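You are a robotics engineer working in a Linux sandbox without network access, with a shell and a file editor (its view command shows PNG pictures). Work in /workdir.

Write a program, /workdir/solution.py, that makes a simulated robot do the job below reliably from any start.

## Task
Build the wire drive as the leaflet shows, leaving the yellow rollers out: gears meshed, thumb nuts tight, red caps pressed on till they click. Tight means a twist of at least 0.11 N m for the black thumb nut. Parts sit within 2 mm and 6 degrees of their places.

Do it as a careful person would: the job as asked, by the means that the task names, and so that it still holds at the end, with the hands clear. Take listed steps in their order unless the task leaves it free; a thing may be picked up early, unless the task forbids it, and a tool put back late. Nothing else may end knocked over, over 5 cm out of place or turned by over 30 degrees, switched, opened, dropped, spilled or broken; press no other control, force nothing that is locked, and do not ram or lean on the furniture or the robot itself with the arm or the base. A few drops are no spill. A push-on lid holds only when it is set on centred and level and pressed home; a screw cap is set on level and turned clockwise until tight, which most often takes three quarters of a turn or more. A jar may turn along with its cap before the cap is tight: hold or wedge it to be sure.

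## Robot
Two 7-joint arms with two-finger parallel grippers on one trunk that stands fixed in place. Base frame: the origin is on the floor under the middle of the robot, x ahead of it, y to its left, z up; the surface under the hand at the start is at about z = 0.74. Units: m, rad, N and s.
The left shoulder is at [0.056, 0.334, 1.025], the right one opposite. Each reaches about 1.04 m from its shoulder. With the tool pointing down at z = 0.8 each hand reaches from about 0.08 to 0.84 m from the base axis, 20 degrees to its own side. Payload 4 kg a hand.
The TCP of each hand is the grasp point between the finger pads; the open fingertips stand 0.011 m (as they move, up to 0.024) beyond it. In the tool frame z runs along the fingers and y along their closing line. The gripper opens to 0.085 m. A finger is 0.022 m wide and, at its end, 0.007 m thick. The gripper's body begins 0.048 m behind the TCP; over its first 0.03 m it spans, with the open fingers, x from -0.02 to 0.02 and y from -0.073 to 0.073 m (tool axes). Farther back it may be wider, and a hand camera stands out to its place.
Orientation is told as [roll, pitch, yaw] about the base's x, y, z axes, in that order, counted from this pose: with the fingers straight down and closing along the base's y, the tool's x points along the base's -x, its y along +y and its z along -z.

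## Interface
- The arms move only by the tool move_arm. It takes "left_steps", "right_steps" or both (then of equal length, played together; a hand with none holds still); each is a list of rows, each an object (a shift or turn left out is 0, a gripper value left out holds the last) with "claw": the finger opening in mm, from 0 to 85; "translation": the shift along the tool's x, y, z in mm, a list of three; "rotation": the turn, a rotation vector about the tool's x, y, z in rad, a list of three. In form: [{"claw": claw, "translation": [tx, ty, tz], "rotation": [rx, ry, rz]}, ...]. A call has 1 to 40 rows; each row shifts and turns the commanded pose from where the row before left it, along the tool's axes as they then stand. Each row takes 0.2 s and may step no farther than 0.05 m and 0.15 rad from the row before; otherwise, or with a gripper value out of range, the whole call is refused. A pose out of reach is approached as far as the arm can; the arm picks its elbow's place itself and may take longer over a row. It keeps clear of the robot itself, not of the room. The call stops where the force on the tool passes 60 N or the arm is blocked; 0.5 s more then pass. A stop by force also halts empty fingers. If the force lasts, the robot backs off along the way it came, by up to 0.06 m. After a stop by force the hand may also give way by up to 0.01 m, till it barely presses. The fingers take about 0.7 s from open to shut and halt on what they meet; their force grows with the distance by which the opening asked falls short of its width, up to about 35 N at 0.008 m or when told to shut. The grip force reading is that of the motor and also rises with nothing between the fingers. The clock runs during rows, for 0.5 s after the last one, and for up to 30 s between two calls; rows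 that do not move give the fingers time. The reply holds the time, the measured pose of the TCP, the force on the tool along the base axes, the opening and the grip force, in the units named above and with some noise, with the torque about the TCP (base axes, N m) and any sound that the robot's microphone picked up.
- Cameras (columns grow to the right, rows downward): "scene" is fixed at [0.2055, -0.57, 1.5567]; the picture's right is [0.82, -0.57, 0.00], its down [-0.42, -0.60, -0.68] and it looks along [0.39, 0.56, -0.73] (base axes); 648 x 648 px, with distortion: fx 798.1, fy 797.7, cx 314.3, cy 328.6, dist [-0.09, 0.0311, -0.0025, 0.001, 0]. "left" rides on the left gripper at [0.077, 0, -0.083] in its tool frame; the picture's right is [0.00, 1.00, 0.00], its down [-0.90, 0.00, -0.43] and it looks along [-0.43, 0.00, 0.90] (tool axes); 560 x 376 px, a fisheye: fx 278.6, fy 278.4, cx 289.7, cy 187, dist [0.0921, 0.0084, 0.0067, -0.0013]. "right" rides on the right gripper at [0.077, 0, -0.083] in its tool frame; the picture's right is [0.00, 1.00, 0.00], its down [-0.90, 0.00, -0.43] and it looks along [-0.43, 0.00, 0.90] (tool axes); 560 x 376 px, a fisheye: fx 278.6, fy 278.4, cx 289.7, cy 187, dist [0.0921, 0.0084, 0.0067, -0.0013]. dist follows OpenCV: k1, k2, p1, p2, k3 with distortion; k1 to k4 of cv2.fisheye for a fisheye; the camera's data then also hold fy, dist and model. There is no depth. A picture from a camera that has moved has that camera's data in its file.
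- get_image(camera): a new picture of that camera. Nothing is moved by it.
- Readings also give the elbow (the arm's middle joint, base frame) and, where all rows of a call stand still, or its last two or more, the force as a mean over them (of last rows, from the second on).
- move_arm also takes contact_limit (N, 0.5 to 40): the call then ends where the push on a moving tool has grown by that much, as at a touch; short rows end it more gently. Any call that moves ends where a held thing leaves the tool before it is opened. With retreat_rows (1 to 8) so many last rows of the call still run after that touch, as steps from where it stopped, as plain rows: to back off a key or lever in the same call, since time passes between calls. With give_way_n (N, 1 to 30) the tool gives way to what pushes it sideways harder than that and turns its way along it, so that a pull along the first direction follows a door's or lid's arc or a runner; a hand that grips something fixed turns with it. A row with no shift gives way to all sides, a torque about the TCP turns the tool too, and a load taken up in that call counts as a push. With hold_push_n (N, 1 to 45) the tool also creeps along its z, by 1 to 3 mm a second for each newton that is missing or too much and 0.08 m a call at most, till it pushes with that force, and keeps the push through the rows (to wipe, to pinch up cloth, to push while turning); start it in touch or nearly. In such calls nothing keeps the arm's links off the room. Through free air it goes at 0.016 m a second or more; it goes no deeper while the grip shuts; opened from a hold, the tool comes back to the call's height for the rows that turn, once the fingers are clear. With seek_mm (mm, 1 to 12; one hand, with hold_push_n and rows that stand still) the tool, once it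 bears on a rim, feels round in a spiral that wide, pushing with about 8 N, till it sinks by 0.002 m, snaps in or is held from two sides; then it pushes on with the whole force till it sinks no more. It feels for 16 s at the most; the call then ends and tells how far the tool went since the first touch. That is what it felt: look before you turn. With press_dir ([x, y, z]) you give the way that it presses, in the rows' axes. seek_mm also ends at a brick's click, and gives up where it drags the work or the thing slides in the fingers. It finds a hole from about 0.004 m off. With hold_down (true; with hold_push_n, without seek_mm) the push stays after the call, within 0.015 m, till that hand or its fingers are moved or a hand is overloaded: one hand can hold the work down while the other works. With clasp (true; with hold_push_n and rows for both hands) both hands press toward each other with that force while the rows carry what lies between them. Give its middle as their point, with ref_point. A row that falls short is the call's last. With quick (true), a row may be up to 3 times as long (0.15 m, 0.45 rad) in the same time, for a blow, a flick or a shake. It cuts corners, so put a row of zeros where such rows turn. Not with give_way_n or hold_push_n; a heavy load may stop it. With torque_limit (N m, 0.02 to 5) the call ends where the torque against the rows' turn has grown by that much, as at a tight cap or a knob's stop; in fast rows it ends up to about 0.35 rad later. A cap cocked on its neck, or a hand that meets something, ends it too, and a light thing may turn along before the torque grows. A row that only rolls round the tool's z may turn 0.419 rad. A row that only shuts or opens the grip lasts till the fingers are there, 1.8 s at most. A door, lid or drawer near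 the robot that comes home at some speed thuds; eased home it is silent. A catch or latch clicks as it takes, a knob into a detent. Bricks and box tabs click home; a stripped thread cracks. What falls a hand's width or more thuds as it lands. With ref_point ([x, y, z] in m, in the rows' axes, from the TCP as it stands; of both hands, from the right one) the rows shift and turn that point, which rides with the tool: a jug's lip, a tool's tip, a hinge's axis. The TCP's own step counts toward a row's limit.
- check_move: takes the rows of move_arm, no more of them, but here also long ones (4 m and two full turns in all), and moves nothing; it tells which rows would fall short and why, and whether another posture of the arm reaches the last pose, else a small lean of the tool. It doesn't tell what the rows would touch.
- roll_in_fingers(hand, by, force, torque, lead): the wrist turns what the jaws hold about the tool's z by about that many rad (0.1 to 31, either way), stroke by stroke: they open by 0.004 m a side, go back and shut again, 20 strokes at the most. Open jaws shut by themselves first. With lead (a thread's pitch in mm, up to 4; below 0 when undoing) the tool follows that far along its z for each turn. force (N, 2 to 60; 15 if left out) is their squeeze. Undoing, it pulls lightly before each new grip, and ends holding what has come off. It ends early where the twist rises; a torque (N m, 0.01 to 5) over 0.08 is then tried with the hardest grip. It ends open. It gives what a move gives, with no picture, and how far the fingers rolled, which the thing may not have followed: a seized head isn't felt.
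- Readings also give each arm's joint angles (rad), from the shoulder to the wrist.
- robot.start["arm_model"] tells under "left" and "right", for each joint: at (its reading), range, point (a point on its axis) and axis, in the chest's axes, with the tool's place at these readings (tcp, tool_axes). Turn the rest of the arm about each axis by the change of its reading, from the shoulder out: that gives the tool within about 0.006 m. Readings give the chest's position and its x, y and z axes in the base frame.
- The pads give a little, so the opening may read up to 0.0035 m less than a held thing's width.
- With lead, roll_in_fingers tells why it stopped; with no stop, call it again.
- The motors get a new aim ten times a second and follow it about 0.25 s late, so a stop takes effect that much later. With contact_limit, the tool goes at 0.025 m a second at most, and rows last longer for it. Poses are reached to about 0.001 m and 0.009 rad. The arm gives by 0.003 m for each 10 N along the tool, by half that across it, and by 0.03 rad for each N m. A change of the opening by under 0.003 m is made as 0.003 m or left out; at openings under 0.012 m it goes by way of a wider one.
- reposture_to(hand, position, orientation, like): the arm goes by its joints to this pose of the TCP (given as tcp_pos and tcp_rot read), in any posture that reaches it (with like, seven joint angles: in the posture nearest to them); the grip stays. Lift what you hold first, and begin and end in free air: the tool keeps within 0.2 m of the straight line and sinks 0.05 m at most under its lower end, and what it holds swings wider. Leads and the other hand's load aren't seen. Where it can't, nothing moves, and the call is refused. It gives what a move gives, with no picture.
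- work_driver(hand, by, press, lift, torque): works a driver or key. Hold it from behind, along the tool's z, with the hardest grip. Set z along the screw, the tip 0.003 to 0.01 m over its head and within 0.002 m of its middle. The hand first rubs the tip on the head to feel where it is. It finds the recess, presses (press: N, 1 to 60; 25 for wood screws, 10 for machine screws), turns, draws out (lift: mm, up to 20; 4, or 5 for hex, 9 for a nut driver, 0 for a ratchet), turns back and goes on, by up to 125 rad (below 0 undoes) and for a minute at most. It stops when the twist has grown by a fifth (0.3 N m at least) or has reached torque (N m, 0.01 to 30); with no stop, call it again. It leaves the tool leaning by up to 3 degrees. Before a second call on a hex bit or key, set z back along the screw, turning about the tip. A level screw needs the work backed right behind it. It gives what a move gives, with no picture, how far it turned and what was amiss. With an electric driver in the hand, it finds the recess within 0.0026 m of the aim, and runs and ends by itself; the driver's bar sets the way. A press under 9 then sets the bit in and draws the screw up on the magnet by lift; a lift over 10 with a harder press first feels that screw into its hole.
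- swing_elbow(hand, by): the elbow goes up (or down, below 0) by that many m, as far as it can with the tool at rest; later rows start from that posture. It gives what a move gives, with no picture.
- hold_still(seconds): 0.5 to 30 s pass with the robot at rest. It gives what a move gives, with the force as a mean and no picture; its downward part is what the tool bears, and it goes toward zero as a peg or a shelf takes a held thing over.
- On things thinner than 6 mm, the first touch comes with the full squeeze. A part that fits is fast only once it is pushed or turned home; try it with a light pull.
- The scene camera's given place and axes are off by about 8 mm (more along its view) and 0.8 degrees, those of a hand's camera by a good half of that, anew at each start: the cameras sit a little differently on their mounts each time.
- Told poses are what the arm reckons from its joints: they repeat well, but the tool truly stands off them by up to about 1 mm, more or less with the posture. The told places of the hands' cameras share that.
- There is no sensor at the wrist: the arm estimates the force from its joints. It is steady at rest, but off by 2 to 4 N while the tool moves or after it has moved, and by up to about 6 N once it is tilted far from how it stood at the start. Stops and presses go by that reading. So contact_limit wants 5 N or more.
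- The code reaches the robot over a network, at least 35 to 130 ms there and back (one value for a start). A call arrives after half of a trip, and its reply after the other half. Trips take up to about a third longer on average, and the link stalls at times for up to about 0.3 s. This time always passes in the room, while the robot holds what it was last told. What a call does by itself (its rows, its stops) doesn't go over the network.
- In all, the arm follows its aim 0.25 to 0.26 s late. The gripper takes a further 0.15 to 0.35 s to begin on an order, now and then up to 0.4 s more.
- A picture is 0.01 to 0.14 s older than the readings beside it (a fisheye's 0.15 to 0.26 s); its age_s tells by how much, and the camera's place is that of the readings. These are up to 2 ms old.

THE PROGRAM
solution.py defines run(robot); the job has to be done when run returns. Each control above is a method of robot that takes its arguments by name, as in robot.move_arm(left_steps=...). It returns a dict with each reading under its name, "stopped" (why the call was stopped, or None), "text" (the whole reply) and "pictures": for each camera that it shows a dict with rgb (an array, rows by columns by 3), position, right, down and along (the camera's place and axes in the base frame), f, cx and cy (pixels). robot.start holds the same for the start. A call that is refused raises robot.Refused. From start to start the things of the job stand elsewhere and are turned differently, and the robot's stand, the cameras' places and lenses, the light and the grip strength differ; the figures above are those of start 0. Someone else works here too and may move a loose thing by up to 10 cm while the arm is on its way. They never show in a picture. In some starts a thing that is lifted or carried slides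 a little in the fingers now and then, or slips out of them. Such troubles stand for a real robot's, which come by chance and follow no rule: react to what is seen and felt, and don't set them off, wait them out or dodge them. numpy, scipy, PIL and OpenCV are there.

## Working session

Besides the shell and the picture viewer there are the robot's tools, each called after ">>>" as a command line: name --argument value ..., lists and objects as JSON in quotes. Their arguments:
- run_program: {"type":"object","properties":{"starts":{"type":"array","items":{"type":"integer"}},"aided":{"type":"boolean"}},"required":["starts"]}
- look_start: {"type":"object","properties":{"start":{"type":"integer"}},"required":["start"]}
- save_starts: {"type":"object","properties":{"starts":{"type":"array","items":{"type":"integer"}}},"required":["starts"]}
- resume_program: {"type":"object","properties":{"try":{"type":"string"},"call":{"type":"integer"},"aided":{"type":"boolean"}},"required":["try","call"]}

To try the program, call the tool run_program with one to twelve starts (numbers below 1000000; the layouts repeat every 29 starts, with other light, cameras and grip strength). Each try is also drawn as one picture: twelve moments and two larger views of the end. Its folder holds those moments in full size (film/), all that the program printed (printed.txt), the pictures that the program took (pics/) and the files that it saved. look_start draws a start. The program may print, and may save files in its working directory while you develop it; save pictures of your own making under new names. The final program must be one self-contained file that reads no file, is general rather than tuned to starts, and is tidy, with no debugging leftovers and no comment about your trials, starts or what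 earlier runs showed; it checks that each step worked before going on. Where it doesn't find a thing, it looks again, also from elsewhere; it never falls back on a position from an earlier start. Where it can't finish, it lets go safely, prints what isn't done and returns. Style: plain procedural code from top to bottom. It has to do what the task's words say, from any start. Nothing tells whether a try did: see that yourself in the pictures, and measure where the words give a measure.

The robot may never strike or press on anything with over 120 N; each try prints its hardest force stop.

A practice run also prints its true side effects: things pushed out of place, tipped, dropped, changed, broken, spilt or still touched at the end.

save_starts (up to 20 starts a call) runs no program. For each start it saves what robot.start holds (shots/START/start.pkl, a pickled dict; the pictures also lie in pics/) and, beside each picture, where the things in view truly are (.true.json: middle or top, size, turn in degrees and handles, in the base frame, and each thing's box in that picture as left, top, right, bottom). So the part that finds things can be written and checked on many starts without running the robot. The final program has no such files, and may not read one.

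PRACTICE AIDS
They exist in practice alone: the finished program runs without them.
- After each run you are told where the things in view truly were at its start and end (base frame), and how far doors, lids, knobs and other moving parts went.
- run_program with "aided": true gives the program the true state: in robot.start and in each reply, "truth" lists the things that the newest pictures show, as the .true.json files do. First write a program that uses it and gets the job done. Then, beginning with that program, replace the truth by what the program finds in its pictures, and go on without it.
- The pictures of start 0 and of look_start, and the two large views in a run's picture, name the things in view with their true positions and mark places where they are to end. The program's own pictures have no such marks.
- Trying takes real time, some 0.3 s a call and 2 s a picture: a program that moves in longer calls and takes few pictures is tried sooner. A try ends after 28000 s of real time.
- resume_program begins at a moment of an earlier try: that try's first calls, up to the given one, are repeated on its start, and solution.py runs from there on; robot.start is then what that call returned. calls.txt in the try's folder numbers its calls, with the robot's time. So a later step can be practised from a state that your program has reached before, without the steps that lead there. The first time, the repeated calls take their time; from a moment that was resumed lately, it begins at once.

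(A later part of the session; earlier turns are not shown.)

```bash
cd /workdir && ls && wc -l src/* && cat src/00_head.py src/05_shapes.py src/10_motion.py
```

```text
ba0.py
ba1.pkl
ba1.py
ba1_good.pkl
ba1f.pkl
ba1f.py
ba1t.pkl
ba1t.py
base.py
build.py
cal.pkl
cam.py
data.py
dl.sh
drops.py
edge.py
exp
exp_base.py
exp_tmp.py
lib.py
mkexp.py
mont.py
o1.txt
o2.txt
pics
runs
shots
show.py
side.py
solution.py
src
start0
stats.py
sub.py
t_cal.py
t_col.py
t_det.py
t_dim.py
t_hand.py
t_pin.py
t_plan.py
t_ref.py
t_stat.py
t_x.py
truthlib.py
v
   25 src/00_head.py
  122 src/05_shapes.py
  115 src/10_motion.py
  212 src/20_vision.py
  146 src/30_parts.py
  143 src/40_survey.py
  147 src/50_plan.py
  142 src/60_handle.py
  165 src/70_build.py
   61 src/x_data.py
   37 src/x_dev.py
 1315 total
from types import SimpleNamespace

import cv2
import numpy as np
from scipy.ndimage import uniform_filter1d
from scipy.spatial.transform import Rotation

MM = 0.001
HANDS = ("left", "right")
SIDE = {"left": 1.0, "right": -1.0}
DOWN = np.diag([-1.0, 1.0, -1.0])
UP = np.array([0.0, 0.0, 1.0])
CAMERA_IN_TOOL = np.array([0.077, 0.0, -0.083])
CAMERA_AXES = np.array([[0.0, -0.90255, -0.43059], [1.0, 0.0, 0.0], [0.0, -0.43059, 0.90255]])
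MARGIN = 200
WRIST_TO_TCP = 0.3095
REACH = 0.715
TABLE_GUESS = 0.74
PLATE_HEIGHT = 0.046
TRAVEL_HEIGHT = 0.145
SURVEY_HEIGHT = 0.235


class Trouble(Exception):
    """A step that could not be done."""
# ---------------------------------------------------------------- shapes
# A shape is a list of convex pieces, each given by its corner points, from the bottom up.

def turn_z(angle):
    c, s = np.cos(angle), np.sin(angle)
    return np.array([[c, -s, 0.0], [s, c, 0.0], [0.0, 0.0, 1.0]])


def turn_y(angle):
    c, s = np.cos(angle), np.sin(angle)
    return np.array([[c, 0.0, s], [0.0, 1.0, 0.0], [-s, 0.0, c]])


def turn_by(vector):
    return cv2.Rodrigues(np.array(vector, float))[0]


def wrap(angle, period=2 * np.pi):
    return (angle + period / 2) % period - period / 2


def unit(vectors):
    return vectors / (np.linalg.norm(vectors, axis=-1, keepdims=True) + 1e-12)


def drum(*rims, at=(0.0, 0.0)):
    """A round piece from its rims, each a radius and a height in mm."""
    angles = np.linspace(0, 2 * np.pi, 48, endpoint=False)
    return MM * np.array([[at[0] + radius * np.cos(a), at[1] + radius * np.sin(a), z]
                          for radius, z in rims for a in angles])


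def block(xs, ys, zs):
    """A box from its limits in mm."""
    return MM * np.array([[x, y, z] for x in xs for y in ys for z in zs], float)


def rounded(xs, ys, zs, radius):
    """A box with rounded edges."""
    inner = block(*[(low + radius, high - radius) for low, high in (xs, ys, zs)])
    ball = drum(*[(radius * np.cos(a), radius * np.sin(a)) for a in np.linspace(-1.5, 1.5, 13)])[::4]
    return (inner[:, None] + ball).reshape(-1, 3)


def fingertip(opening):
    """How far the fingertips stand beyond the TCP; the linkage carries them out as they shut."""
    return np.sqrt(0.0575 ** 2 - (opening / 2 - 0.0056) ** 2) - 0.033


def fingers(opening):
    """Pads, knuckles and links, in the tool's frame."""
    y, z = opening / 2 / MM, fingertip(opening) / MM
    sections = [(11, [(y, z), (y + 7.5, z), (y + 14, z - 26), (y + 14, z - 38), (y, z - 38)]),
                (14, [(y + 2, z - 36), (y + 30, z - 44), (y + 33, z - 54), (66, -92), (30, -88)]),
                (20, [(y + 1, z - 38), (y + 14, z - 38), (y + 16, z - 48), (22, -84), (6, -80)])]
    return [MM * np.array([[x, side * across, along] for x in (-half, half) for across, along in corners])
            for half, corners in sections for side in (-1, 1)]


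def placed(pieces, position, axes):
    return [piece @ axes.T + position for piece in pieces]


def turn_of(axes):
    return np.arctan2(axes[1, 0], axes[0, 0])


def tilt_of(part):
    return np.arccos(np.clip(part.axes[2, 2], -1, 1))


def changed(thing, **changes):
    return SimpleNamespace(**{**vars(thing), **changes})


PALM = np.vstack([block((-20, 20), (-42, 42), (-60,)), block((-38, 38), (-42, 42), (-82, -125))])
WRIST = [block((35, 97), (-25, 25), (-78, -200)), block((-70, 45), (-45, 45), (-122, -300))]

# The fixture, measured from the middle of the plate's top. The pinion is on the near side, at -x.
PLATE = rounded((-59.6, 49.8), (-69.8, 69.8), (-9.5, 0), 3.8)
PINION = MM * np.array([-34.0, 0.0, 4.0])
UNDER_PLATE = [block((-67, 67), (-65, 65), (-46, -41)), block((-52, 52), (-45, 45), (-46, -9)),
               block((45, 91), (-17, 17), (-40, -6))]
ON_PLATE = ([drum((18, 0), (18, 8.1), at=(-34, 0)), drum((5, 8), (5, 12.5), at=(-34, 0)),
             block((-5, 5), (-9, 9), (0, 8)), block((-2, 2), (-7, 7), (8, 17.5))]
            + [block((-6, 6), (55 * side, 67 * side), (0, 21)) for side in (1, -1)]
            + [block((-3, 3), (49 * side, 55 * side), (11, 17)) for side in (1, -1)]
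            + [block((-5, 5), (67 * side, 77 * side), (9, 19)) for side in (1, -1)]
            + [drum((4.8, 0), (4.8, 20), (3, 29), at=(x, y)) for x in (-18, 18) for y in (-30, 30)])


def kind(colour, width, height, grip, body, rims=(), bore=0, period=0):
    """Sizes in mm. The grip is the height of the fingertips over the foot; the origin is the part's middle."""
    middle = np.array([0.0, 0.0, MM * height / 2])
    return SimpleNamespace(colour=colour, width=MM * width, height=MM * height, grip=MM * grip, period=period,
                           body=[piece - middle for piece in body], rims=[rim - middle for rim in rims],
                           bore=[drum((bore, z)) - middle for z in (0, height) if bore])


def roller(colour):
    return kind(colour, 35.6, 12, 3.5, [drum((17.1, 0), (17.8, 0.7), (17.8, 11.3), (17.1, 12))],
                [drum((17.1, 12)), drum((10.3, 12))], bore=9.6)


KINDS = {
    "gear": kind("grey", 18.7, 20, 10.5, [drum((18, 0), (18, 8)), drum((9.35, 8), (9.35, 19.1), (8.45, 20))],
                 [drum((8.45, 20)), drum((5, 20))], period=np.pi / 9),
    "blue roller": roller("blue"),
    "black roller": roller("grey"),
    "yellow roller": roller("brass"),
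    "guide": kind("brass", 12, 28, 16, [block((-9.8, 9.8), (-5.85, 5.85), (0, 28))],
                  [block((-9.8, 9.8), (-5.85, 5.85), (28,))], period=np.pi),
    "thumb nut": kind("grey", 24, 26, 17, [drum((11.75, 0), (11.75, 24.5), (10.6, 26))]),
    "cap": kind("red", 23, 12, 3.5, [drum((11.6, 0), (11.6, 10.5), (10.1, 12))]),
}

# The leaflet's steps: the part, its place, the height of its foot when it is home and when it is just set on (mm).
STEPS = [(name, x, y, home, set_on)
         for name, x, ys, home, set_on in [("gear", -18, (30, -30), 0, 0), ("gear", 18, (30, -30), 0, 0),
                                           ("blue roller", -18, (30, -30), 8, 8), ("black roller", 18, (30, -30), 8, 8),
                                           ("guide", 0, (0,), 8, 8), ("thumb nut", -18, (30, -30), 20.8, 26.5),
                                           ("cap", 18, (30, -30), 20.8, 21.8)] for y in ys]
# ---------------------------------------------------------------- moving the arms
# A pose is [x, y, z, yaw, lean] of the TCP. The yaw is not wrapped, so that it also tells
# how far the wrist is wound up. The lean turns the tool about the closing line of its fingers.

def tool_axes(pose):
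    return turn_z(pose[3]) @ turn_y(pose[4]) @ DOWN


def raised(pose, by):
    return pose + np.array([0.0, 0.0, by, 0.0, 0.0])


def at_height(pose, z):
    return raised(pose, z - pose[2])


def shoulder(hand):
    return np.array([0.06, 0.33 * SIDE[hand], 1.025])


def azimuth(hand, point):
    return np.arctan2(point[1] - shoulder(hand)[1], point[0] - shoulder(hand)[0])


def yaw_at(hand, point, winding):
    """The yaw at which the wrist is wound by this much away from the end of its last joint."""
    return azimuth(hand, point) + SIDE[hand] * winding


def stretch(hand, pose):
    return np.linalg.norm(pose[:3] - tool_axes(pose)[:, 2] * WRIST_TO_TCP - shoulder(hand))


def within_reach(hand, pose):
    """The pose, drawn in toward the shoulder as far as is needed."""
    pose = np.array(pose, float)
    while stretch(hand, pose) > REACH:
        away = pose[:2] - shoulder(hand)[:2]
        pose[:2] -= 0.002 * away / np.linalg.norm(away)
    return pose


def measured(bot, hand):
    axes = Rotation.from_euler("xyz", bot.read[hand + "_tcp_rot"]).as_matrix() @ DOWN
    return np.array(bot.read[hand + "_tcp_pos"], float), axes


def follow_reading(bot, hand, share):
    """Draws the program's copy of the commanded pose toward the measured one."""
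    arm = bot.arm[hand]
    position, axes = measured(bot, hand)
    arm.position = arm.position + share * (position - arm.position)
    arm.axes = arm.axes @ Rotation.from_rotvec(share * Rotation.from_matrix(arm.axes.T @ axes).as_rotvec()).as_matrix()
    if share == 1:
        _, lean, yaw = bot.read[hand + "_tcp_rot"]
        arm.pose = np.array([*position, arm.pose[3] + wrap(yaw - arm.pose[3]), lean])


def move(bot, hand, *goals, pace=0.04, claw=None, rest=0, **options):
    """Goes through the poses in straight lines. True if the last one was reached."""
    arm = bot.arm[hand]
    rows = []
    for goal in goals:
        goal, start = np.array(goal, float), arm.pose
        steps = max(np.linalg.norm((goal - start)[:3]) / pace, np.linalg.norm((goal - start)[3:]) / 0.125)
        for share in np.linspace(0, 1, int(np.ceil(max(steps, 1) - 1e-6)) + 1)[1:]:
            pose = start + share * (goal - start)
            axes = tool_axes(pose)
            rows.append({"translation": (1000 * (pose[:3] - arm.position) @ arm.axes).tolist(),
                         "rotation": Rotation.from_matrix(arm.axes.T @ axes).as_rotvec().tolist()})
            arm.position, arm.axes = pose[:3], axes
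        arm.pose = goal
    rows += [{"translation": [0.0, 0.0, 0.0]} for _ in range(rest)]
    if claw is not None:
        rows[0]["claw"] = 1000 * claw
    for first in range(0, len(rows), 40):
        bot.read = bot.robot.move_arm(**{hand + "_steps": rows[first:first + 40]}, **options)
        if bot.read["stopped"]:
            break
    arrived = not bot.read["stopped"] and np.linalg.norm(measured(bot, hand)[0] - arm.pose[:3]) < 0.004
    follow_reading(bot, hand, 0.4 if arrived else 1)
    return arrived


def set_claw(bot, hand, opening):
    bot.read = bot.robot.move_arm(**{hand + "_steps": [{"claw": 1000 * max(opening, 0.0)}]})
    return bot.read[hand + "_grip_width"]


def rise(bot, hand, height=TRAVEL_HEIGHT, **options):
    """Takes the hand straight up to this height over the table, unless it is higher already."""
    pose = bot.arm[hand].pose
    return pose[2] > bot.table + height - 0.002 or move(bot, hand, at_height(pose, bot.table + height), pace=0.02, **options)


def park(bot, hand):
    """Takes the arm to its resting place, elbow up and a little out, and the wrist unwound."""
    arm = bot.arm[hand]
    rise(bot, hand)
    if arm.pose[2] < bot.table + SURVEY_HEIGHT:
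        move(bot, hand, within_reach(hand, at_height(arm.pose, bot.table + SURVEY_HEIGHT)))
    arm.pose = np.array([0.34, 0.39 * SIDE[hand], 1.02, SIDE[hand], 0.0])
    bot.read = bot.robot.reposture_to(hand=hand, position=arm.pose[:3].tolist(), orientation=[0.0, 0.0, SIDE[hand]],
                                      like=[-0.55, 0.15, -0.5, 1.95, 0.1, 1.1, 2.2])
    follow_reading(bot, hand, 1)
    bot.busy = None


def travel(bot, hand, pose, height=TRAVEL_HEIGHT, **options):
    """Goes to the pose, or to this height over it, with the other arm out of the way."""
    if bot.busy not in (None, hand):
        park(bot, bot.busy)
    bot.busy = hand
    pose = within_reach(hand, at_height(pose, max(pose[2], bot.table + height)))
    return rise(bot, hand, height) and move(bot, hand, pose, **options)
```

```bash
cd /workdir && cat src/20_vision.py src/30_parts.py
```

```text
# ---------------------------------------------------------------- cameras

def make_view(picture, tcp, opening, mount):
    """A picture with what is known of it. Its map 'solid' is 0 on the green mat and 1 on all else."""
    rgb = picture["rgb"].astype(np.float32)
    level = np.log(cv2.GaussianBlur(rgb, (0, 0), 0.7) + 6)
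    green, yellow = level[..., 1] - level[..., 0], level[..., 1] - level[..., 2]
    on_mat = green > np.percentile(green, 60)
    red, yellow = np.median(green[on_mat]) - green, yellow - np.median(yellow[on_mat])
    strange = np.max([red - 0.5 * np.clip(yellow, 0, 0.22), -0.45 * yellow, 0.3 * yellow, (rgb[..., 1] - 230) / 80], 0)
    solid = np.clip(2 * strange / np.maximum(cv2.dilate(strange, np.ones((5, 5), np.uint8)), 0.24) - 0.5, 0, 1)
    told = np.array([picture["right"], picture["down"], picture["along"]], float).T
    view = SimpleNamespace(rgb=rgb, red=red, yellow=yellow, solid=solid, tcp=np.array(tcp, float), opening=opening,
                           told=Rotation.from_matrix(told).as_matrix(), dist=picture["dist"],
                           focal=np.array([picture["f"], picture["fy"]]), centre=np.array([picture["cx"], picture["cy"]]))
    view.eye, view.axes = camera(view, mount)
    return view


def camera(view, mount):
    """The camera's place and axes. The mount is its offset from the TCP and its turn, in the told axes."""
    return view.tcp + view.told @ mount[:3], view.told @ turn_by(mount[3:])


def bend(view, angle):
    return np.polyval([*view.dist[::-1], 1.0], angle * angle)


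def pixels(view, rays):
    across = np.linalg.norm(rays[..., :2], axis=-1, keepdims=True) + 1e-12
    angle = np.arctan2(across, rays[..., 2:])
    return view.centre + view.focal * rays[..., :2] / across * angle * bend(view, np.minimum(angle, 1.5))


def project(view, points):
    return pixels(view, (points - view.eye) @ view.axes)


def on_level(view, pixel, z):
    """The point at this height that is seen at the pixel."""
    flat = (pixel - view.centre) / view.focal
    angle = radius = np.linalg.norm(flat) + 1e-12
    for _ in range(12):
        angle = radius / bend(view, angle)
    ray = view.axes @ [*(flat / radius * np.sin(angle)), np.cos(angle)]
    return view.eye + ray * (z - view.eye[2]) / min(ray[2], -1e-3)


def sample(image, at, outside=0.0):
    at = np.atleast_3d(at.T).T.astype(np.float32)
    return cv2.remap(image, at[..., 0], at[..., 1], cv2.INTER_LINEAR, borderValue=outside)


def contour(piece, eye, step):
    """Points along the outline of a convex piece as it is seen from the eye, and the way along it."""
    along = unit(piece.mean(0) - eye)
    across = unit(np.cross(along, [0.6, 0.8, 0.0]))
    seen = (piece - eye) @ np.array([across, np.cross(along, across), along]).T
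    corners = piece[cv2.convexHull((seen[:, :2] / seen[:, 2:]).astype(np.float32), returnPoints=False).ravel()]
    corners = np.vstack([corners, corners[:1]])
    run = np.r_[0, np.cumsum(np.linalg.norm(np.diff(corners, axis=0), axis=1))]
    points = np.stack([np.interp(np.arange(0, run[-1], step), run, column) for column in corners.T], 1)
    return points, unit(np.roll(points, -1, 0) - np.roll(points, 1, 0))


def cover(view, pieces, margin=0):
    """The pixels that these pieces hide."""
    mask = np.zeros(view.solid.shape, np.uint8)
    for piece in pieces:
        cv2.fillPoly(mask, [np.round(project(view, contour(piece, view.eye, 0.003)[0])).astype(np.int32)], 1)
    return cv2.dilate(mask, cv2.getStructuringElement(cv2.MORPH_ELLIPSE, (2 * margin + 1,) * 2))


def own_hand(view):
    return placed(fingers(view.opening) + [PALM], view.tcp, view.told @ CAMERA_AXES.T)


# ---------------------------------------------------------------- fitting models to edges

def edge_pixels(view, rays, ways):
    """Where a model's edge points fall in the picture, and the normals of the edges there."""
    at = pixels(view, rays)
    return at, unit(pixels(view, rays + 1e-4 * ways) - at)[:, ::-1] * [1, -1]


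def edge_maps(view, hidden):
    """For eight directions, how much more the picture changes along each than across it."""
    level = np.log(cv2.GaussianBlur(view.rgb, (0, 0), 0.8) + 12)
    down, right = np.gradient(level, axis=(0, 1))
    along = np.array([np.linalg.norm(right * np.cos(a) + down * np.sin(a), axis=2) for a in np.arange(8) * np.pi / 8])
    across = np.roll(along, 4, 0)
    maps = (along - across) / (along + across + 0.12) * (hidden == 0)
    return np.pad(np.float32(maps), ((0, 0), (MARGIN, MARGIN), (MARGIN, MARGIN)))


def edge_scores(view, maps, points, ways, reach):
    """How well a model's edges agree with the picture's, for each shift of them by up to reach pixels."""
    at, normal = edge_pixels(view, (points - view.eye) @ view.axes, ways @ view.axes)
    directions = np.round(np.arctan2(normal[:, 1], normal[:, 0]) * 8 / np.pi).astype(int) % 8
    size = 2 * reach + 1
    corners = np.clip(np.round(at).astype(int) + MARGIN - reach, 0, np.array(maps.shape[:0:-1]) - size)
    return sum(maps[k, row:row + size, column:column + size] for k, (column, row) in zip(directions, corners)) / len(at)


def find_edges(view, hidden, rays, ways, reach):
    """For each model point, the strongest edge within reach across it: pixel, normal and whether it counts."""
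    at, normal = edge_pixels(view, rays, ways)
    offsets = np.arange(-reach - 1.5, reach + 1.51, 0.25)
    line = at[:, None] + normal[:, None] * offsets[:, None]
    if reach > 3:
        profile = 100 * cv2.blur(sample(view.solid, line), (7, 1))
        strength = np.maximum(profile[:, :-4] - profile[:, 4:], 0)
    else:
        profile = sample(view.rgb, line)
        strength = np.linalg.norm(profile[:, 4:] - profile[:, :-4], axis=2)
    offsets = offsets[2:-2]
    crests = strength[:, 4:-4] * (strength[:, 4:-4] >= np.maximum(strength[:, 3:-5], strength[:, 5:-3]))
    peak = np.argmax(crests * np.exp(-0.5 * (offsets[4:-4] / (reach + 0.5)) ** 2), 1)[:, None] + np.arange(9)
    strength = np.take_along_axis(strength, peak, 1)
    weight = np.maximum(strength - 0.5 * strength.max(1, keepdims=True), 0) + 1e-9
    offset = (weight * offsets[peak]).sum(1) / weight.sum(1)
    in_sight = sample(hidden, line[:, [0, -1]], 1).max(1) == 0
    return at + normal * offset[:, None], normal, in_sight, in_sight & (crests.max(1) > 6)


def fit_edges(views, hidden, edges_of, camera_of, guess, spread, reaches):
    """Varies the guess till a model's edges lie on those in the views.

    camera_of(values, k) gives the k-th camera in the model's frame, edges_of(eye) the edges seen from there.
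    Returns the values, and for each view how many edge points are in sight and what share of them fit."""
    spread = np.array(spread, float)
    change = np.zeros(len(spread))
    for reach in reaches:
        matches = []
        for k, view in enumerate(views):
            eye, axes = camera_of(guess + change * spread, k)
            points, ways = edges_of(eye)
            matches.append((points, *find_edges(view, hidden[k], (points - eye) @ axes, ways @ axes, reach)))

        def misfits(trial):
            for k, (points, target, normal, _, _) in enumerate(matches):
                eye, axes = camera_of(guess + trial * spread, k)
                yield ((pixels(views[k], (points - eye) @ axes) - target) * normal).sum(1)

        misfit = np.concatenate(list(misfits(change)))
        slopes = np.stack([np.concatenate(list(misfits(change + 0.01 * step))) - misfit
                           for step in np.eye(len(change))], 1) / 0.01
        counts = np.concatenate([match[4] for match in matches])
        step = np.zeros(len(change))
        for scale in (reach, reach / 2, reach / 4, reach / 4, reach / 4):
            weighted = slopes.T * (counts / (1 + ((misfit + slopes @ step) / scale) ** 2) / max(1.0, reach / 3) ** 2)
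            step = -np.linalg.solve(weighted @ slopes + np.eye(len(change)), weighted @ misfit + change)
        change = change + step
    support = [(match[3].sum(), (match[4] & (abs(misfit) < 0.8)).sum() / max(match[3].sum(), 1))
               for match, misfit in zip(matches, misfits(change))]
    return guess + change * spread, np.array(support)


def tooth_phase(view, image, hidden, centre, radius, count):
    """The direction of a tooth, from the ripple of the image round a wheel."""
    angles = np.linspace(0, 2 * np.pi, 360, endpoint=False)
    at = project(view, centre + radius * np.stack([np.cos(angles), np.sin(angles), 0 * angles], 1))
    values, in_sight = sample(image, at)[0], sample(hidden, at, 1)[0] == 0
    ripple = (values - uniform_filter1d(values, 360 // count, mode="wrap")) * np.exp(1j * count * angles)
    return np.angle((ripple * in_sight).sum()) / count


# ---------------------------------------------------------------- the plate

def spot_plate(view):
    """The likeliest place of a slab with a brass wheel on it: score and [x, y, z, yaw]."""
    cell, half = 0.003, 30
    z = TABLE_GUESS + PLATE_HEIGHT
    grid = np.stack(np.broadcast_arrays(np.arange(0.1, 1.0, cell)[:, None], np.arange(-0.6, 0.6, cell), z), -1)
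    at = project(view, grid)
    known = 1 - sample(cover(view, own_hand(view), 15), at, 1).astype(np.float32)
    brass = np.clip(sample(view.yellow, at) / 0.3, 0, 1) * sample(view.solid, at) * known
    grey = (2 * sample(view.solid, at) - 1) * known - brass
    near = cell * np.stack([*np.mgrid[-half:half + 1, -half:half + 1], np.zeros((2 * half + 1,) * 2)], -1)
    best = (0.0, None)
    for yaw in np.radians(np.arange(-180, 180, 6)):
        local = near @ turn_z(yaw)
        beyond = np.maximum(local - PLATE.max(0), PLATE.min(0) - local)[..., :2].max(-1)
        wheel = np.linalg.norm((local - PINION)[..., :2], axis=-1) < 0.015
        slab, round_it = (beyond < 0) & ~wheel, (beyond > 0) & (beyond < 0.012)
        score = (np.maximum(cv2.matchTemplate(grey, np.float32(slab / slab.sum() - round_it / round_it.sum()), cv2.TM_CCORR), 0)
                 * cv2.matchTemplate(brass, np.float32(wheel / wheel.sum()), cv2.TM_CCORR))
        i, j = np.unravel_index(score.argmax(), score.shape)
        if score[i, j] > best[0]:
            best = (score[i, j], np.array([*grid[i + half, j + half], yaw]))
    return best


def plate_edges(eye):
    return contour(PLATE, eye, 0.003)


def calibrate(views, plate, mount, reaches):
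    """Finds the plate and the camera's true mount together, from views of the plate from all round."""
    def camera_of(values, k):
        eye, axes = camera(views[k], values[4:10])
        play = values[10 + 6 * k:16 + 6 * k]
        frame = turn_z(values[3])
        return (eye + play[:3] - values[:3]) @ frame, frame.T @ axes @ turn_by(play[3:])

    hidden = [cover(view, own_hand(view), 14) for view in views]
    spread = [0.02, 0.02, 0.01, 0.1] + [0.008] * 3 + [0.012] * 3 + ([0.0003] * 3 + [0.001] * 3) * len(views)
    values, support = fit_edges(views, hidden, plate_edges, camera_of, np.r_[plate, mount, np.zeros(6 * len(views))],
                                spread, reaches)
    for view in views:
        view.eye, view.axes = camera(view, values[4:10])
    return values[:4], values[4:10], np.median(support[:, 1])
# ---------------------------------------------------------------- finding the parts

def colour_of(view, window, inside):
    red, yellow = view.red[window][inside], view.yellow[window][inside]
    if np.percentile(yellow, 80) > 0.3:
        return "brass"
    if np.percentile(red, 70) > 0.6:
        return "red"
    return "blue" if np.percentile(yellow, 20) < -0.42 and np.percentile(red, 30) < 0.08 else "grey"


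def hub_contrast(view, position):
    """How much brighter a gear's hub at about this place would be than its bore."""
    tops = position + MM * np.stack([*np.mgrid[-3:3.1:0.5, -3:3.1:0.5].reshape(2, -1), np.full(169, 10)], 1)
    ring, bore = [np.log(sample(view.rgb, project(view, tops[:, None] + drum((radius, 0))[::2])).mean(2) + 10)
                  for radius in (6.8, 3)]
    return (np.percentile(ring, 20, axis=1) - np.median(bore, axis=1)).max()


def stances(name):
    """The ways in which a part may rest on the table."""
    return [turn_z(yaw) for yaw in np.arange(0, np.pi, 0.26 if name == "guide" else 4)]


def stencil(view, name, position, axes, corner, size):
    """The pixels that a part would fill, in a square of this size."""
    def filled(piece):
        mask = np.zeros((size, size), np.uint8)
        outline = cv2.convexHull(np.int32(16 * (project(view, piece @ axes.T + position) - corner)))
        return cv2.fillConvexPoly(mask, outline, 1, shift=4) > 0

    inside = np.any([filled(piece) for piece in KINDS[name].body], 0)
    return inside & ~np.all([filled(rim) for rim in KINDS[name].bore], 0) if KINDS[name].bore else inside


def match_stencil(view, hidden, name, axes, pixel, table):
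    """Slides a part's outline about near the pixel. Returns the part at the best place, with its score."""
    z = table - min((piece @ axes[2]).min() for piece in KINDS[name].body)
    position = on_level(view, pixel, z)
    scale = view.focal[0] / np.linalg.norm(position - view.eye)
    half, slide, band = int(0.03 * scale) + 4, int(0.009 * scale) + 2, int(0.003 * scale) + 1
    corner = np.round(pixel).astype(int) - half
    inside = stencil(view, name, position, axes, corner, 2 * half + 1)
    outside = (cv2.dilate(np.uint8(inside), cv2.getStructuringElement(cv2.MORPH_ELLIPSE, (2 * band + 1,) * 2)) > 0) & ~inside
    patch = np.stack(np.meshgrid(*(corner[:, None] - slide + np.arange(2 * (half + slide) + 1))), -1)
    known = np.float32(sample(hidden, patch, 1) == 0)
    solid = sample(view.solid, patch) * known
    (solid_in, known_in), (solid_out, known_out) = [
        [cv2.matchTemplate(image, np.float32(mask / max(mask.sum(), 1)), cv2.TM_CCORR) for image in (solid, known)]
        for mask in (inside, outside)]
    score = solid_in / np.maximum(known_in, 0.85) - solid_out / np.maximum(known_out, 0.05)
    row, column = np.unravel_index(score.argmax(), score.shape)
    position = on_level(view, pixel + [column - slide, row - slide], z)
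    bonus = 0.15 * min(hub_contrast(view, position), 1) - 0.12 if name == "gear" else 0
    return SimpleNamespace(name=name, position=position, axes=axes, score=score[row, column] + bonus,
                           clarity=MM * scale * min(known_in[row, column], known_out[row, column]) ** 3)


def detect(view, hidden, table):
    """The parts that lie on the table in this view."""
    mask = cv2.morphologyEx(np.uint8((view.solid > 0.5) & (hidden == 0)), cv2.MORPH_CLOSE, np.ones((3, 3), np.uint8))
    for outline in cv2.findContours(mask, cv2.RETR_LIST, cv2.CHAIN_APPROX_SIMPLE)[0]:
        if cv2.contourArea(outline) < 2500:
            cv2.drawContours(mask, [outline], 0, 1, -1)
    depth = cv2.distanceTransform(mask, cv2.DIST_L2, 5)
    peaks = np.argwhere((depth >= cv2.dilate(depth, np.ones((9, 9), np.uint8))) & (depth > 3))
    found, tried = [], []
    for row, column in sorted(peaks, key=lambda peak: -depth[tuple(peak)]):
        pixel, radius = np.array([column, row], float), depth[row, column]
        ray = on_level(view, pixel, table) - view.eye
        distance = np.linalg.norm(ray)
        if (distance > 0.55 or -ray[2] < 0.45 * distance or not 0.0035 < radius * distance / view.focal[0] < 0.026
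                or any(np.linalg.norm(pixel - other) < 1.2 * wide for other, wide in tried)):
            continue
        tried.append((pixel, radius))
        window = np.s_[max(row - int(radius), 0):row + int(radius) + 1, max(column - int(radius), 0):column + int(radius) + 1]
        colour = colour_of(view, window, mask[window] > 0)
        found += [match_stencil(view, hidden, name, axes, pixel, table)
                  for name in KINDS if KINDS[name].colour == colour for axes in stances(name)]
    parts = []
    for part in sorted(found, key=lambda part: -part.score):
        if part.score > 0.5 and all(np.linalg.norm((part.position - other.position)[:2]) > 0.022 for other in parts):
            parts.append(part)
    return parts


def gear_teeth(eye):
    """The top edges of a gear's flanks, but for those behind its hub. One tooth points along x."""
    rise = np.array([0.2, 0.5, 0.8])
    flank = 15.64 + 4.08 * rise + 0.5j * (2.74 - 1.83 * rise + 3.2 * rise * (1 - rise))
    slope = 4.08 + 0.5j * (3.2 * (1 - 2 * rise) - 1.83)
    turns = np.exp(2j * np.pi * np.arange(18) / 18)[:, None]
    at = (turns * np.r_[flank, flank.conj(), 19.85]).ravel()
    way = (turns * np.r_[-slope, slope.conj(), 1j]).ravel()
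    points = MM * np.stack([at.real, at.imag, np.full(len(at), -2.0)], 1)
    at_hub_top = points + (eye - points) * 0.012 / (eye[2] + 0.002)
    in_sight = np.linalg.norm(at_hub_top[:, :2], axis=1) > 0.0095
    return points[in_sight], unit(np.stack([way.real, way.imag, 0 * way.real], 1))[in_sight]


def part_edges(name, eye):
    shape = KINDS[name]
    pieces = shape.body + shape.rims * int(eye[2] > shape.height)
    edges = [contour(piece, eye, 0.0012) for piece in pieces]
    if name == "gear" and eye[2] > shape.height:
        edges[0] = gear_teeth(eye)
    return [np.vstack(column) for column in zip(*edges)]


def refine(view, hidden, part, shifts, turns, reaches=(3, 2, 1.5, 1.5)):
    """Fits a part's edges to the view; it may shift and turn along these vectors. Adds the share that fits."""
    def pose_of(values):
        return part.position + values[:len(shifts)] @ shifts, turn_by(values[len(shifts):] @ turns) @ part.axes

    def camera_of(values, _):
        position, axes = pose_of(values)
        return (view.eye - position) @ axes, axes.T @ view.axes

    count = len(shifts) + len(turns)
    values, support = fit_edges([view], [hidden], lambda eye: part_edges(part.name, eye), camera_of,
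                                np.zeros(count), np.ones(count), reaches)
    position, axes = pose_of(values)
    return changed(part, position=position, axes=axes, fit=support[0, 1])


def edges_of(view, part):
    points, ways = part_edges(part.name, (view.eye - part.position) @ part.axes)
    return points @ part.axes.T + part.position, ways @ part.axes.T


def pin_down(view, hidden, part, table, within=0.014):
    """The exact place and turn of a part that stands on the table near where it is thought to be."""
    part = changed(part, position=np.array([*part.position[:2], table + KINDS[part.name].height / 2]))
    maps, pixel = edge_maps(view, hidden), project(view, part.position)
    reach = int(within * view.focal[0] / np.linalg.norm(part.position - view.eye))
    period = KINDS[part.name].period
    guesses = []
    for twist in np.arange(0, period, min(period / 4, 0.13)) if period else [0.0]:
        guess = changed(part, axes=turn_z(twist))
        scores = edge_scores(view, maps, *edges_of(view, guess), reach)
        peaks = np.argwhere(scores >= cv2.dilate(scores, np.ones((5, 5), np.uint8)))
        guesses += [changed(guess, position=on_level(view, pixel + peak[::-1] - reach, part.position[2]),
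                            score=scores[tuple(peak)]) for peak in peaks]
    guesses.sort(key=lambda guess: -guess.score)
    return max((refine(view, hidden, guess, 0.002 * np.eye(3)[:2], [0.1 * UP]) for guess in guesses[:4]),
               key=lambda fitted: fitted.fit + fitted.score)
```

```bash
cd /workdir && cat src/40_survey.py src/50_plan.py
```

```text
# ---------------------------------------------------------------- knowing what lies where

CELL = 0.004
GRID = np.stack(np.broadcast_arrays(np.arange(0.0, 1.1, CELL)[:, None], np.arange(-0.8, 0.8, CELL), 0.0), -1)


def look(bot, hand):
    picture = bot.robot.get_image(camera=hand)["pictures"][hand]
    return make_view(picture, bot.read[hand + "_tcp_pos"], bot.read[hand + "_grip_width"], bot.arm[hand].mount)


def view_pose(hand, target, winding, lean, distance):
    """The pose from which the camera has the target in plain sight, ahead of the fingers."""
    pose = np.array([0.0, 0.0, 0.0, yaw_at(hand, target, winding), lean])
    pose[:3] = target - tool_axes(pose) @ (distance * np.array([-0.243, 0.0, 0.97]) + CAMERA_IN_TOOL)
    return within_reach(hand, pose)


def look_from(bot, hand, pose):
    if not travel(bot, hand, pose, claw=0.085, rest=2):
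        park(bot, hand)
        travel(bot, hand, pose, claw=0.085, rest=2)
    return look(bot, hand)


def table_of(bot, hand):
    """Each arm has its own reckoning of where the plate and the table are."""
    return bot.arm[hand].plate[2] - PLATE_HEIGHT


def body(part):
    return placed(KINDS[part.name].body, part.position, part.axes)


def radius_of(part):
    return np.linalg.norm((np.vstack(body(part)) - part.position)[:, :2], axis=1).max()


def apart(one, other):
    return np.linalg.norm((one - other)[..., :2], axis=-1)


def fixture(bot, hand):
    """The plate and all that belongs on it so far."""
    plate = bot.arm[hand].plate
    pieces = [PLATE] + UNDER_PLATE + ON_PLATE + [piece for part in bot.built for piece in body(part)]
    return placed(pieces, plate[:3], turn_z(plate[3]))


def forget(bot, part):
    bot.parts = [other for other in bot.parts if other is not part]


def notice(bot, hand, view):
    """Brings the list of loose parts and the map of the bare mat up to date. Returns the pixels that are hidden."""
    hidden = cover(view, own_hand(view) + fixture(bot, hand), 2)
    bare = cv2.erode(np.uint8((view.solid < 0.3) & (hidden == 0)), np.ones((3, 3), np.uint8))
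    bot.bare |= sample(bare, project(view, GRID + UP * table_of(bot, hand))) > 0
    for part in bot.parts:
        if sample(bare, project(view, part.position + drum((400 * KINDS[part.name].width, 0)))).mean() > 0.7:
            forget(bot, part)
    for seen in detect(view, hidden, table_of(bot, hand)):
        same = [part for part in bot.parts
                if apart(part.position, seen.position) < 0.75 * (radius_of(part) + radius_of(seen))]
        for part in same:
            forget(bot, part)
        part = max(same, key=lambda known: max(known.votes.values()), default=changed(seen, votes={}, failures=[]))
        weight = seen.clarity ** 2 * (seen.score - 0.4) * (5 if seen.name == "yellow roller" else 1)
        part.votes[seen.name] = part.votes.get(seen.name, 0) + weight
        part.name = max(part.votes, key=part.votes.get)
        if seen.clarity >= min(part.clarity, 0.7):
            part.position, part.axes, part.clarity = seen.position, seen.axes, seen.clarity
        bot.parts.append(part)
    return hidden


def lookouts(bot, hand):
    """Poses high over this arm's half of the table, the likeliest first."""
    places = [(0.42, 0.2, 0.0), (0.62, 0.24, -0.25), (0.55, 0.05, 0.0), (0.36, 0.34, 0.0), (0.58, 0.34, -0.1),
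              (0.36, 0.02, 0.0), (0.68, 0.1, -0.3)]
    return [np.array([x, y * SIDE[hand], bot.table + SURVEY_HEIGHT, yaw_at(hand, (x, y * SIDE[hand]), 0.3), lean])
            for x, y, lean in places]


def find_plate(bot, hand):
    """Looks over the table till the plate is found. Returns it, and the views that were taken."""
    views = []
    for count, pose in enumerate(lookouts(bot, hand)):
        views.append(look_from(bot, hand, pose))
        if count > 0:
            score, plate = max(map(spot_plate, views[-2:]), key=lambda found: found[0])
            if score > 0.2:
                views.append(look_from(bot, hand, view_pose(hand, plate[:3], 0.4, 0.0, 0.26)))
                score, plate = spot_plate(views[-1])
                if score > 0.65:
                    return plate, views
    raise Trouble("the fixture plate was not found")


def survey(bot, hand):
    """Finds the plate, learns how this hand's camera is mounted, and notes the parts that lie about."""
    arm = bot.arm[hand]
    for _ in range(3):
        plate, views = find_plate(bot, hand)
        close = [look_from(bot, hand, view_pose(hand, plate[:3], *how))
                 for how in [(0.5, 0, 0.17), (0.5, -0.5, 0.17), (1.4, 0, 0.17), (1.9, -0.45, 0.17),
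                             (2.5, 0, 0.17), (3.4, 0, 0.17), (3.4, 0.45, 0.2)]]
        plate, mount = max(spot_plate(close[0]), (0.5, plate), key=lambda found: found[0])[1], arm.mount
        for count, reaches in [(1, (12, 6, 3)), (3, (12, 6, 3)), (len(close), (10, 5, 2, 1.5, 1.5))]:
            plate, mount, support = calibrate(close[:count], plate, mount, reaches)
        dbg("cal", hand, plate * 1000, (mount - arm.mount) * 1000, support)  #DBG
        if support > 0.6:
            break
    else:
        raise Trouble("the fixture plate could not be measured")
    arm.plate, arm.mount, bot.table = plate, mount, plate[2] - PLATE_HEIGHT
    for view in views + close:
        view.eye, view.axes = camera(view, mount)
        notice(bot, hand, view)
    centre = plate[:3] + turn_z(plate[3]) @ (PINION + 0.004 * UP)
    bot.pinion_tooth = tooth_phase(close[0], close[0].rgb[..., 0].copy(), cover(close[0], own_hand(close[0])),
                                   centre, 0.0165, 16) - plate[3]
    dbg("pinion", np.degrees(bot.pinion_tooth))  #DBG


def candidates(bot, name):
    """The loose parts of this kind that are still needed, the surest first."""
    needed = sum(step[0] == name for step in STEPS[len(bot.built):])
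    parts = [part for part in bot.parts if part.name == name and len(part.failures) < 6]
    return sorted(parts, key=lambda part: -part.votes[name] / (1 + len(part.failures)))[:needed]


def search(bot, name):
    """Looks all over the table, and round the plate from each side, till a part of this kind is seen."""
    for round_plate in (False, True):
        for hand in sorted(HANDS, key=lambda hand: hand != bot.busy):
            poses = [view_pose(hand, bot.arm[hand].plate[:3] + [x, y * SIDE[hand], 0.0], winding, 0.0, 0.24)
                     for x, y, winding in [(-0.1, 0, 0.4), (0, 0.12, 2.0), (0.12, 0, 3.4), (0.15, 0.15, 3.2)]]
            for pose in poses if round_plate else lookouts(bot, hand):
                notice(bot, hand, look_from(bot, hand, pose))
                if candidates(bot, name):
                    return
    raise Trouble(f"no {name} was found on the table")
# ---------------------------------------------------------------- choosing grasps

PICK_SPARE = 0.009
PLACE_SPARE = 0.005


def hand_points(opening):
    """Points all over the hand, in the tool's frame."""
    shares = np.linspace(0, 1, 9)[:, None, None, None]
    points = np.vstack([(piece + shares * (piece[:, None] - piece)).reshape(-1, 3)
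                        for piece in fingers(opening) + [PALM] + WRIST])
    return points[np.unique(np.round(points / 0.002), axis=0, return_index=True)[1]]


def surroundings(bot, hand, but=None):
    """How far each known thing extends in a fan of directions, and how deep each cell lies in unknown ground."""
    plate = bot.arm[hand].plate
    ways = np.vstack([drum((1000, 0))[::2] @ turn_z(plate[3]).T, 2 * UP])
    pieces = fixture(bot, hand) + [piece for part in bot.parts if part is not but for piece in body(part)]
    known = bot.bare | (apart(GRID, plate[:3]) < 0.125)
    for part in bot.parts:
        known = known | (apart(GRID, part.position) < radius_of(part) + 0.012)
    known = cv2.morphologyEx(np.uint8(known), cv2.MORPH_CLOSE, np.ones((3, 3), np.uint8))
    depth = CELL * (cv2.distanceTransform(1 - known, cv2.DIST_L2, 5) - cv2.distanceTransform(known, cv2.DIST_L2, 5))
    return SimpleNamespace(ways=ways, limits=np.array([(piece @ ways.T).max(0) for piece in pieces]),
                           depth=depth, table=table_of(bot, hand))


def clearance(room, points, enough):
    """The room that these points have on their way straight down. What is unknown counts as a steep hill."""
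    depth = sample(room.depth, (points - GRID[0, 0])[:, [1, 0]] / CELL, 1.0)[0]
    free = min(enough, ((points[:, 2] - room.table) / 2.3 - depth).min())
    along = points @ room.ways.T
    for limits in room.limits[(along.min(0) - room.limits).max(1) < enough]:
        free = min(free, (along[along[:, -1] < limits[-1] + enough] - limits).max(1).min())
    return free


def width_at(part, yaw):
    """The width that the fingers meet when they close on the part at this yaw."""
    if part.name == "guide" and abs(wrap(yaw - turn_of(part.axes), np.pi)) > np.pi / 4:
        return 0.0196
    return KINDS[part.name].width


def grasp_pose(part, yaw, lean):
    shape = KINDS[part.name]
    tips = shape.grip - shape.height / 2 + max(0.0, 0.011 * abs(np.sin(lean)) - 0.0012)
    pose = np.array([*(part.position + UP * tips), yaw, lean])
    pose[:3] -= tool_axes(pose)[:, 2] * fingertip(width_at(part, yaw))
    return pose


def grasp_yaws(hand, part, step):
    """The yaws that the wrist can take at the part, in such steps from the part's own turn."""
    first = SIDE[hand] * (turn_of(part.axes) - yaw_at(hand, part.position, 0.25)) % step
    return yaw_at(hand, part.position, np.arange(0.25 + first, 4.8, step))


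def best_grasp(hand, part, room, yaws, leans, spare, failures=()):
    """The way to hold the part with most room for the hand and a clear sight for its camera, or None."""
    grasps, points = [], {}
    for lean in leans:
        for yaw in yaws:
            pose, width = grasp_pose(part, yaw, lean), width_at(part, yaw)
            reach = stretch(hand, at_height(pose, room.table + TRAVEL_HEIGHT))
            if not (0.38 if lean else 0.2) < reach < REACH or SIDE[hand] * pose[1] < -0.15:
                continue
            if width not in points:
                points[width] = hand_points(width + spare)
            axes = tool_axes(pose)
            free = clearance(room, points[width] @ axes.T + pose[:3], 0.006)
            sight = clearance(room, np.linspace(part.position + 0.01 * UP, pose[:3] + axes @ CAMERA_IN_TOOL, 30), 0.02)
            winding = SIDE[hand] * (yaw - azimuth(hand, pose))
            cost = (1.0 * (0.006 - free) / MM + 4 * max(0.002 - free, 0) / MM + 0.1 * (0.02 - sight) / MM
                    + 0.15 * abs(winding - 1.0) + 10 * max(reach - 0.6, 0) + 3 * max(-SIDE[hand] * pose[1], 0) + 4 * abs(lean)
                    + sum(2.0 for other, tried in failures if other == hand and abs(tried - yaw) < 0.5))
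            grasps.append(SimpleNamespace(hand=hand, part=part, pose=pose, width=width, free=free, cost=cost))
    return min(grasps, key=lambda grasp: grasp.cost, default=None)


def seat_of(bot, hand, step, home=False):
    """The part of this step in its place on the plate."""
    name, x, y, home_foot, set_on_foot = step
    plate = bot.arm[hand].plate
    local = MM * np.array([x, y, home_foot if home else set_on_foot]) + UP * KINDS[name].height / 2
    return SimpleNamespace(name=name, position=plate[:3] + turn_z(plate[3]) @ local, axes=turn_z(plate[3] + np.pi / 2))


def plan_place(bot, hand, step):
    seat = seat_of(bot, hand, step)
    yaws = grasp_yaws(hand, seat, np.pi if seat.name == "guide" else np.pi / 90)
    return best_grasp(hand, seat, surroundings(bot, hand), yaws, [0.0], PLACE_SPARE)


def plan_pick(bot, step, parts):
    """The best grasp on any of these parts. It is 'direct' if the part can be fitted from that grasp."""
    grasps = []
    for hand in HANDS:
        place = plan_place(bot, hand, step)
        for part in parts:
            room = surroundings(bot, hand, but=part)
            steps = (np.pi, np.pi / 2) if part.name == "guide" else (0.13, 0.13)
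            direct = place and best_grasp(hand, part, room, grasp_yaws(hand, part, steps[0]), [0.0],
                                          PICK_SPARE, part.failures)
            if direct:
                grasps.append(changed(direct, direct=True, cost=direct.cost + 0.5 * place.cost + 0.3 * (hand != bot.busy)))
            if not direct or direct.free < 0.003:
                other = best_grasp(hand, part, room, grasp_yaws(hand, part, steps[1]),
                                   [0.0, -0.15, 0.15, -0.3, 0.3, -0.45, 0.45], PICK_SPARE, part.failures)
                if other:
                    grasps.append(changed(other, direct=False, cost=other.cost + 8))
    if not grasps:
        raise Trouble(f"the {step[0]} is out of reach")
    return min(grasps, key=lambda grasp: grasp.cost)


def plan_set_down(bot, held, step):
    """A free spot on the mat from which the held part can be taken again and fitted: the pose to let go in."""
    hand = held.hand
    room = surroundings(bot, hand)
    plate = bot.arm[hand].plate[:3]
    spots = GRID[::5, ::5][(room.depth[::5, ::5] < -0.04) & (apart(GRID[::5, ::5], plate) < 0.3)]
    spots = spots + UP * (room.table + KINDS[held.name].height / 2)
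    takers = [taker for taker in HANDS if plan_place(bot, taker, step)]
    grasps = []
    for spot in spots[np.argsort(apart(spots, plate - [0.1, 0.0, 0.0]))]:
        if not any(0.25 < apart(spot, shoulder(taker)) < 0.66 and SIDE[taker] * spot[1] > -0.12 for taker in takers):
            continue
        free = clearance(room, spot[None], 0.06)
        part = SimpleNamespace(name=held.name, position=spot, axes=np.eye(3))
        grasp = free > 0.04 and best_grasp(hand, part, room, grasp_yaws(hand, part, 0.26), [held.lean], 0.016)
        if grasp:
            grasps.append(changed(grasp, cost=grasp.cost + 0.2 * (0.06 - free) / MM))
        if len(grasps) > 25:
            break
    if not grasps:
        raise Trouble(f"there is no free spot for the {held.name}")
    grasp = min(grasps, key=lambda grasp: grasp.cost)
    return carrying_pose(held, grasp.part.position, grasp.pose[3])


def carrying_pose(held, position, yaw):
    """The pose of the hand that puts the held part's middle at this position."""
    pose = np.array([*position, yaw, held.lean])
    pose[:3] -= tool_axes(pose) @ held.offset
    return pose
```

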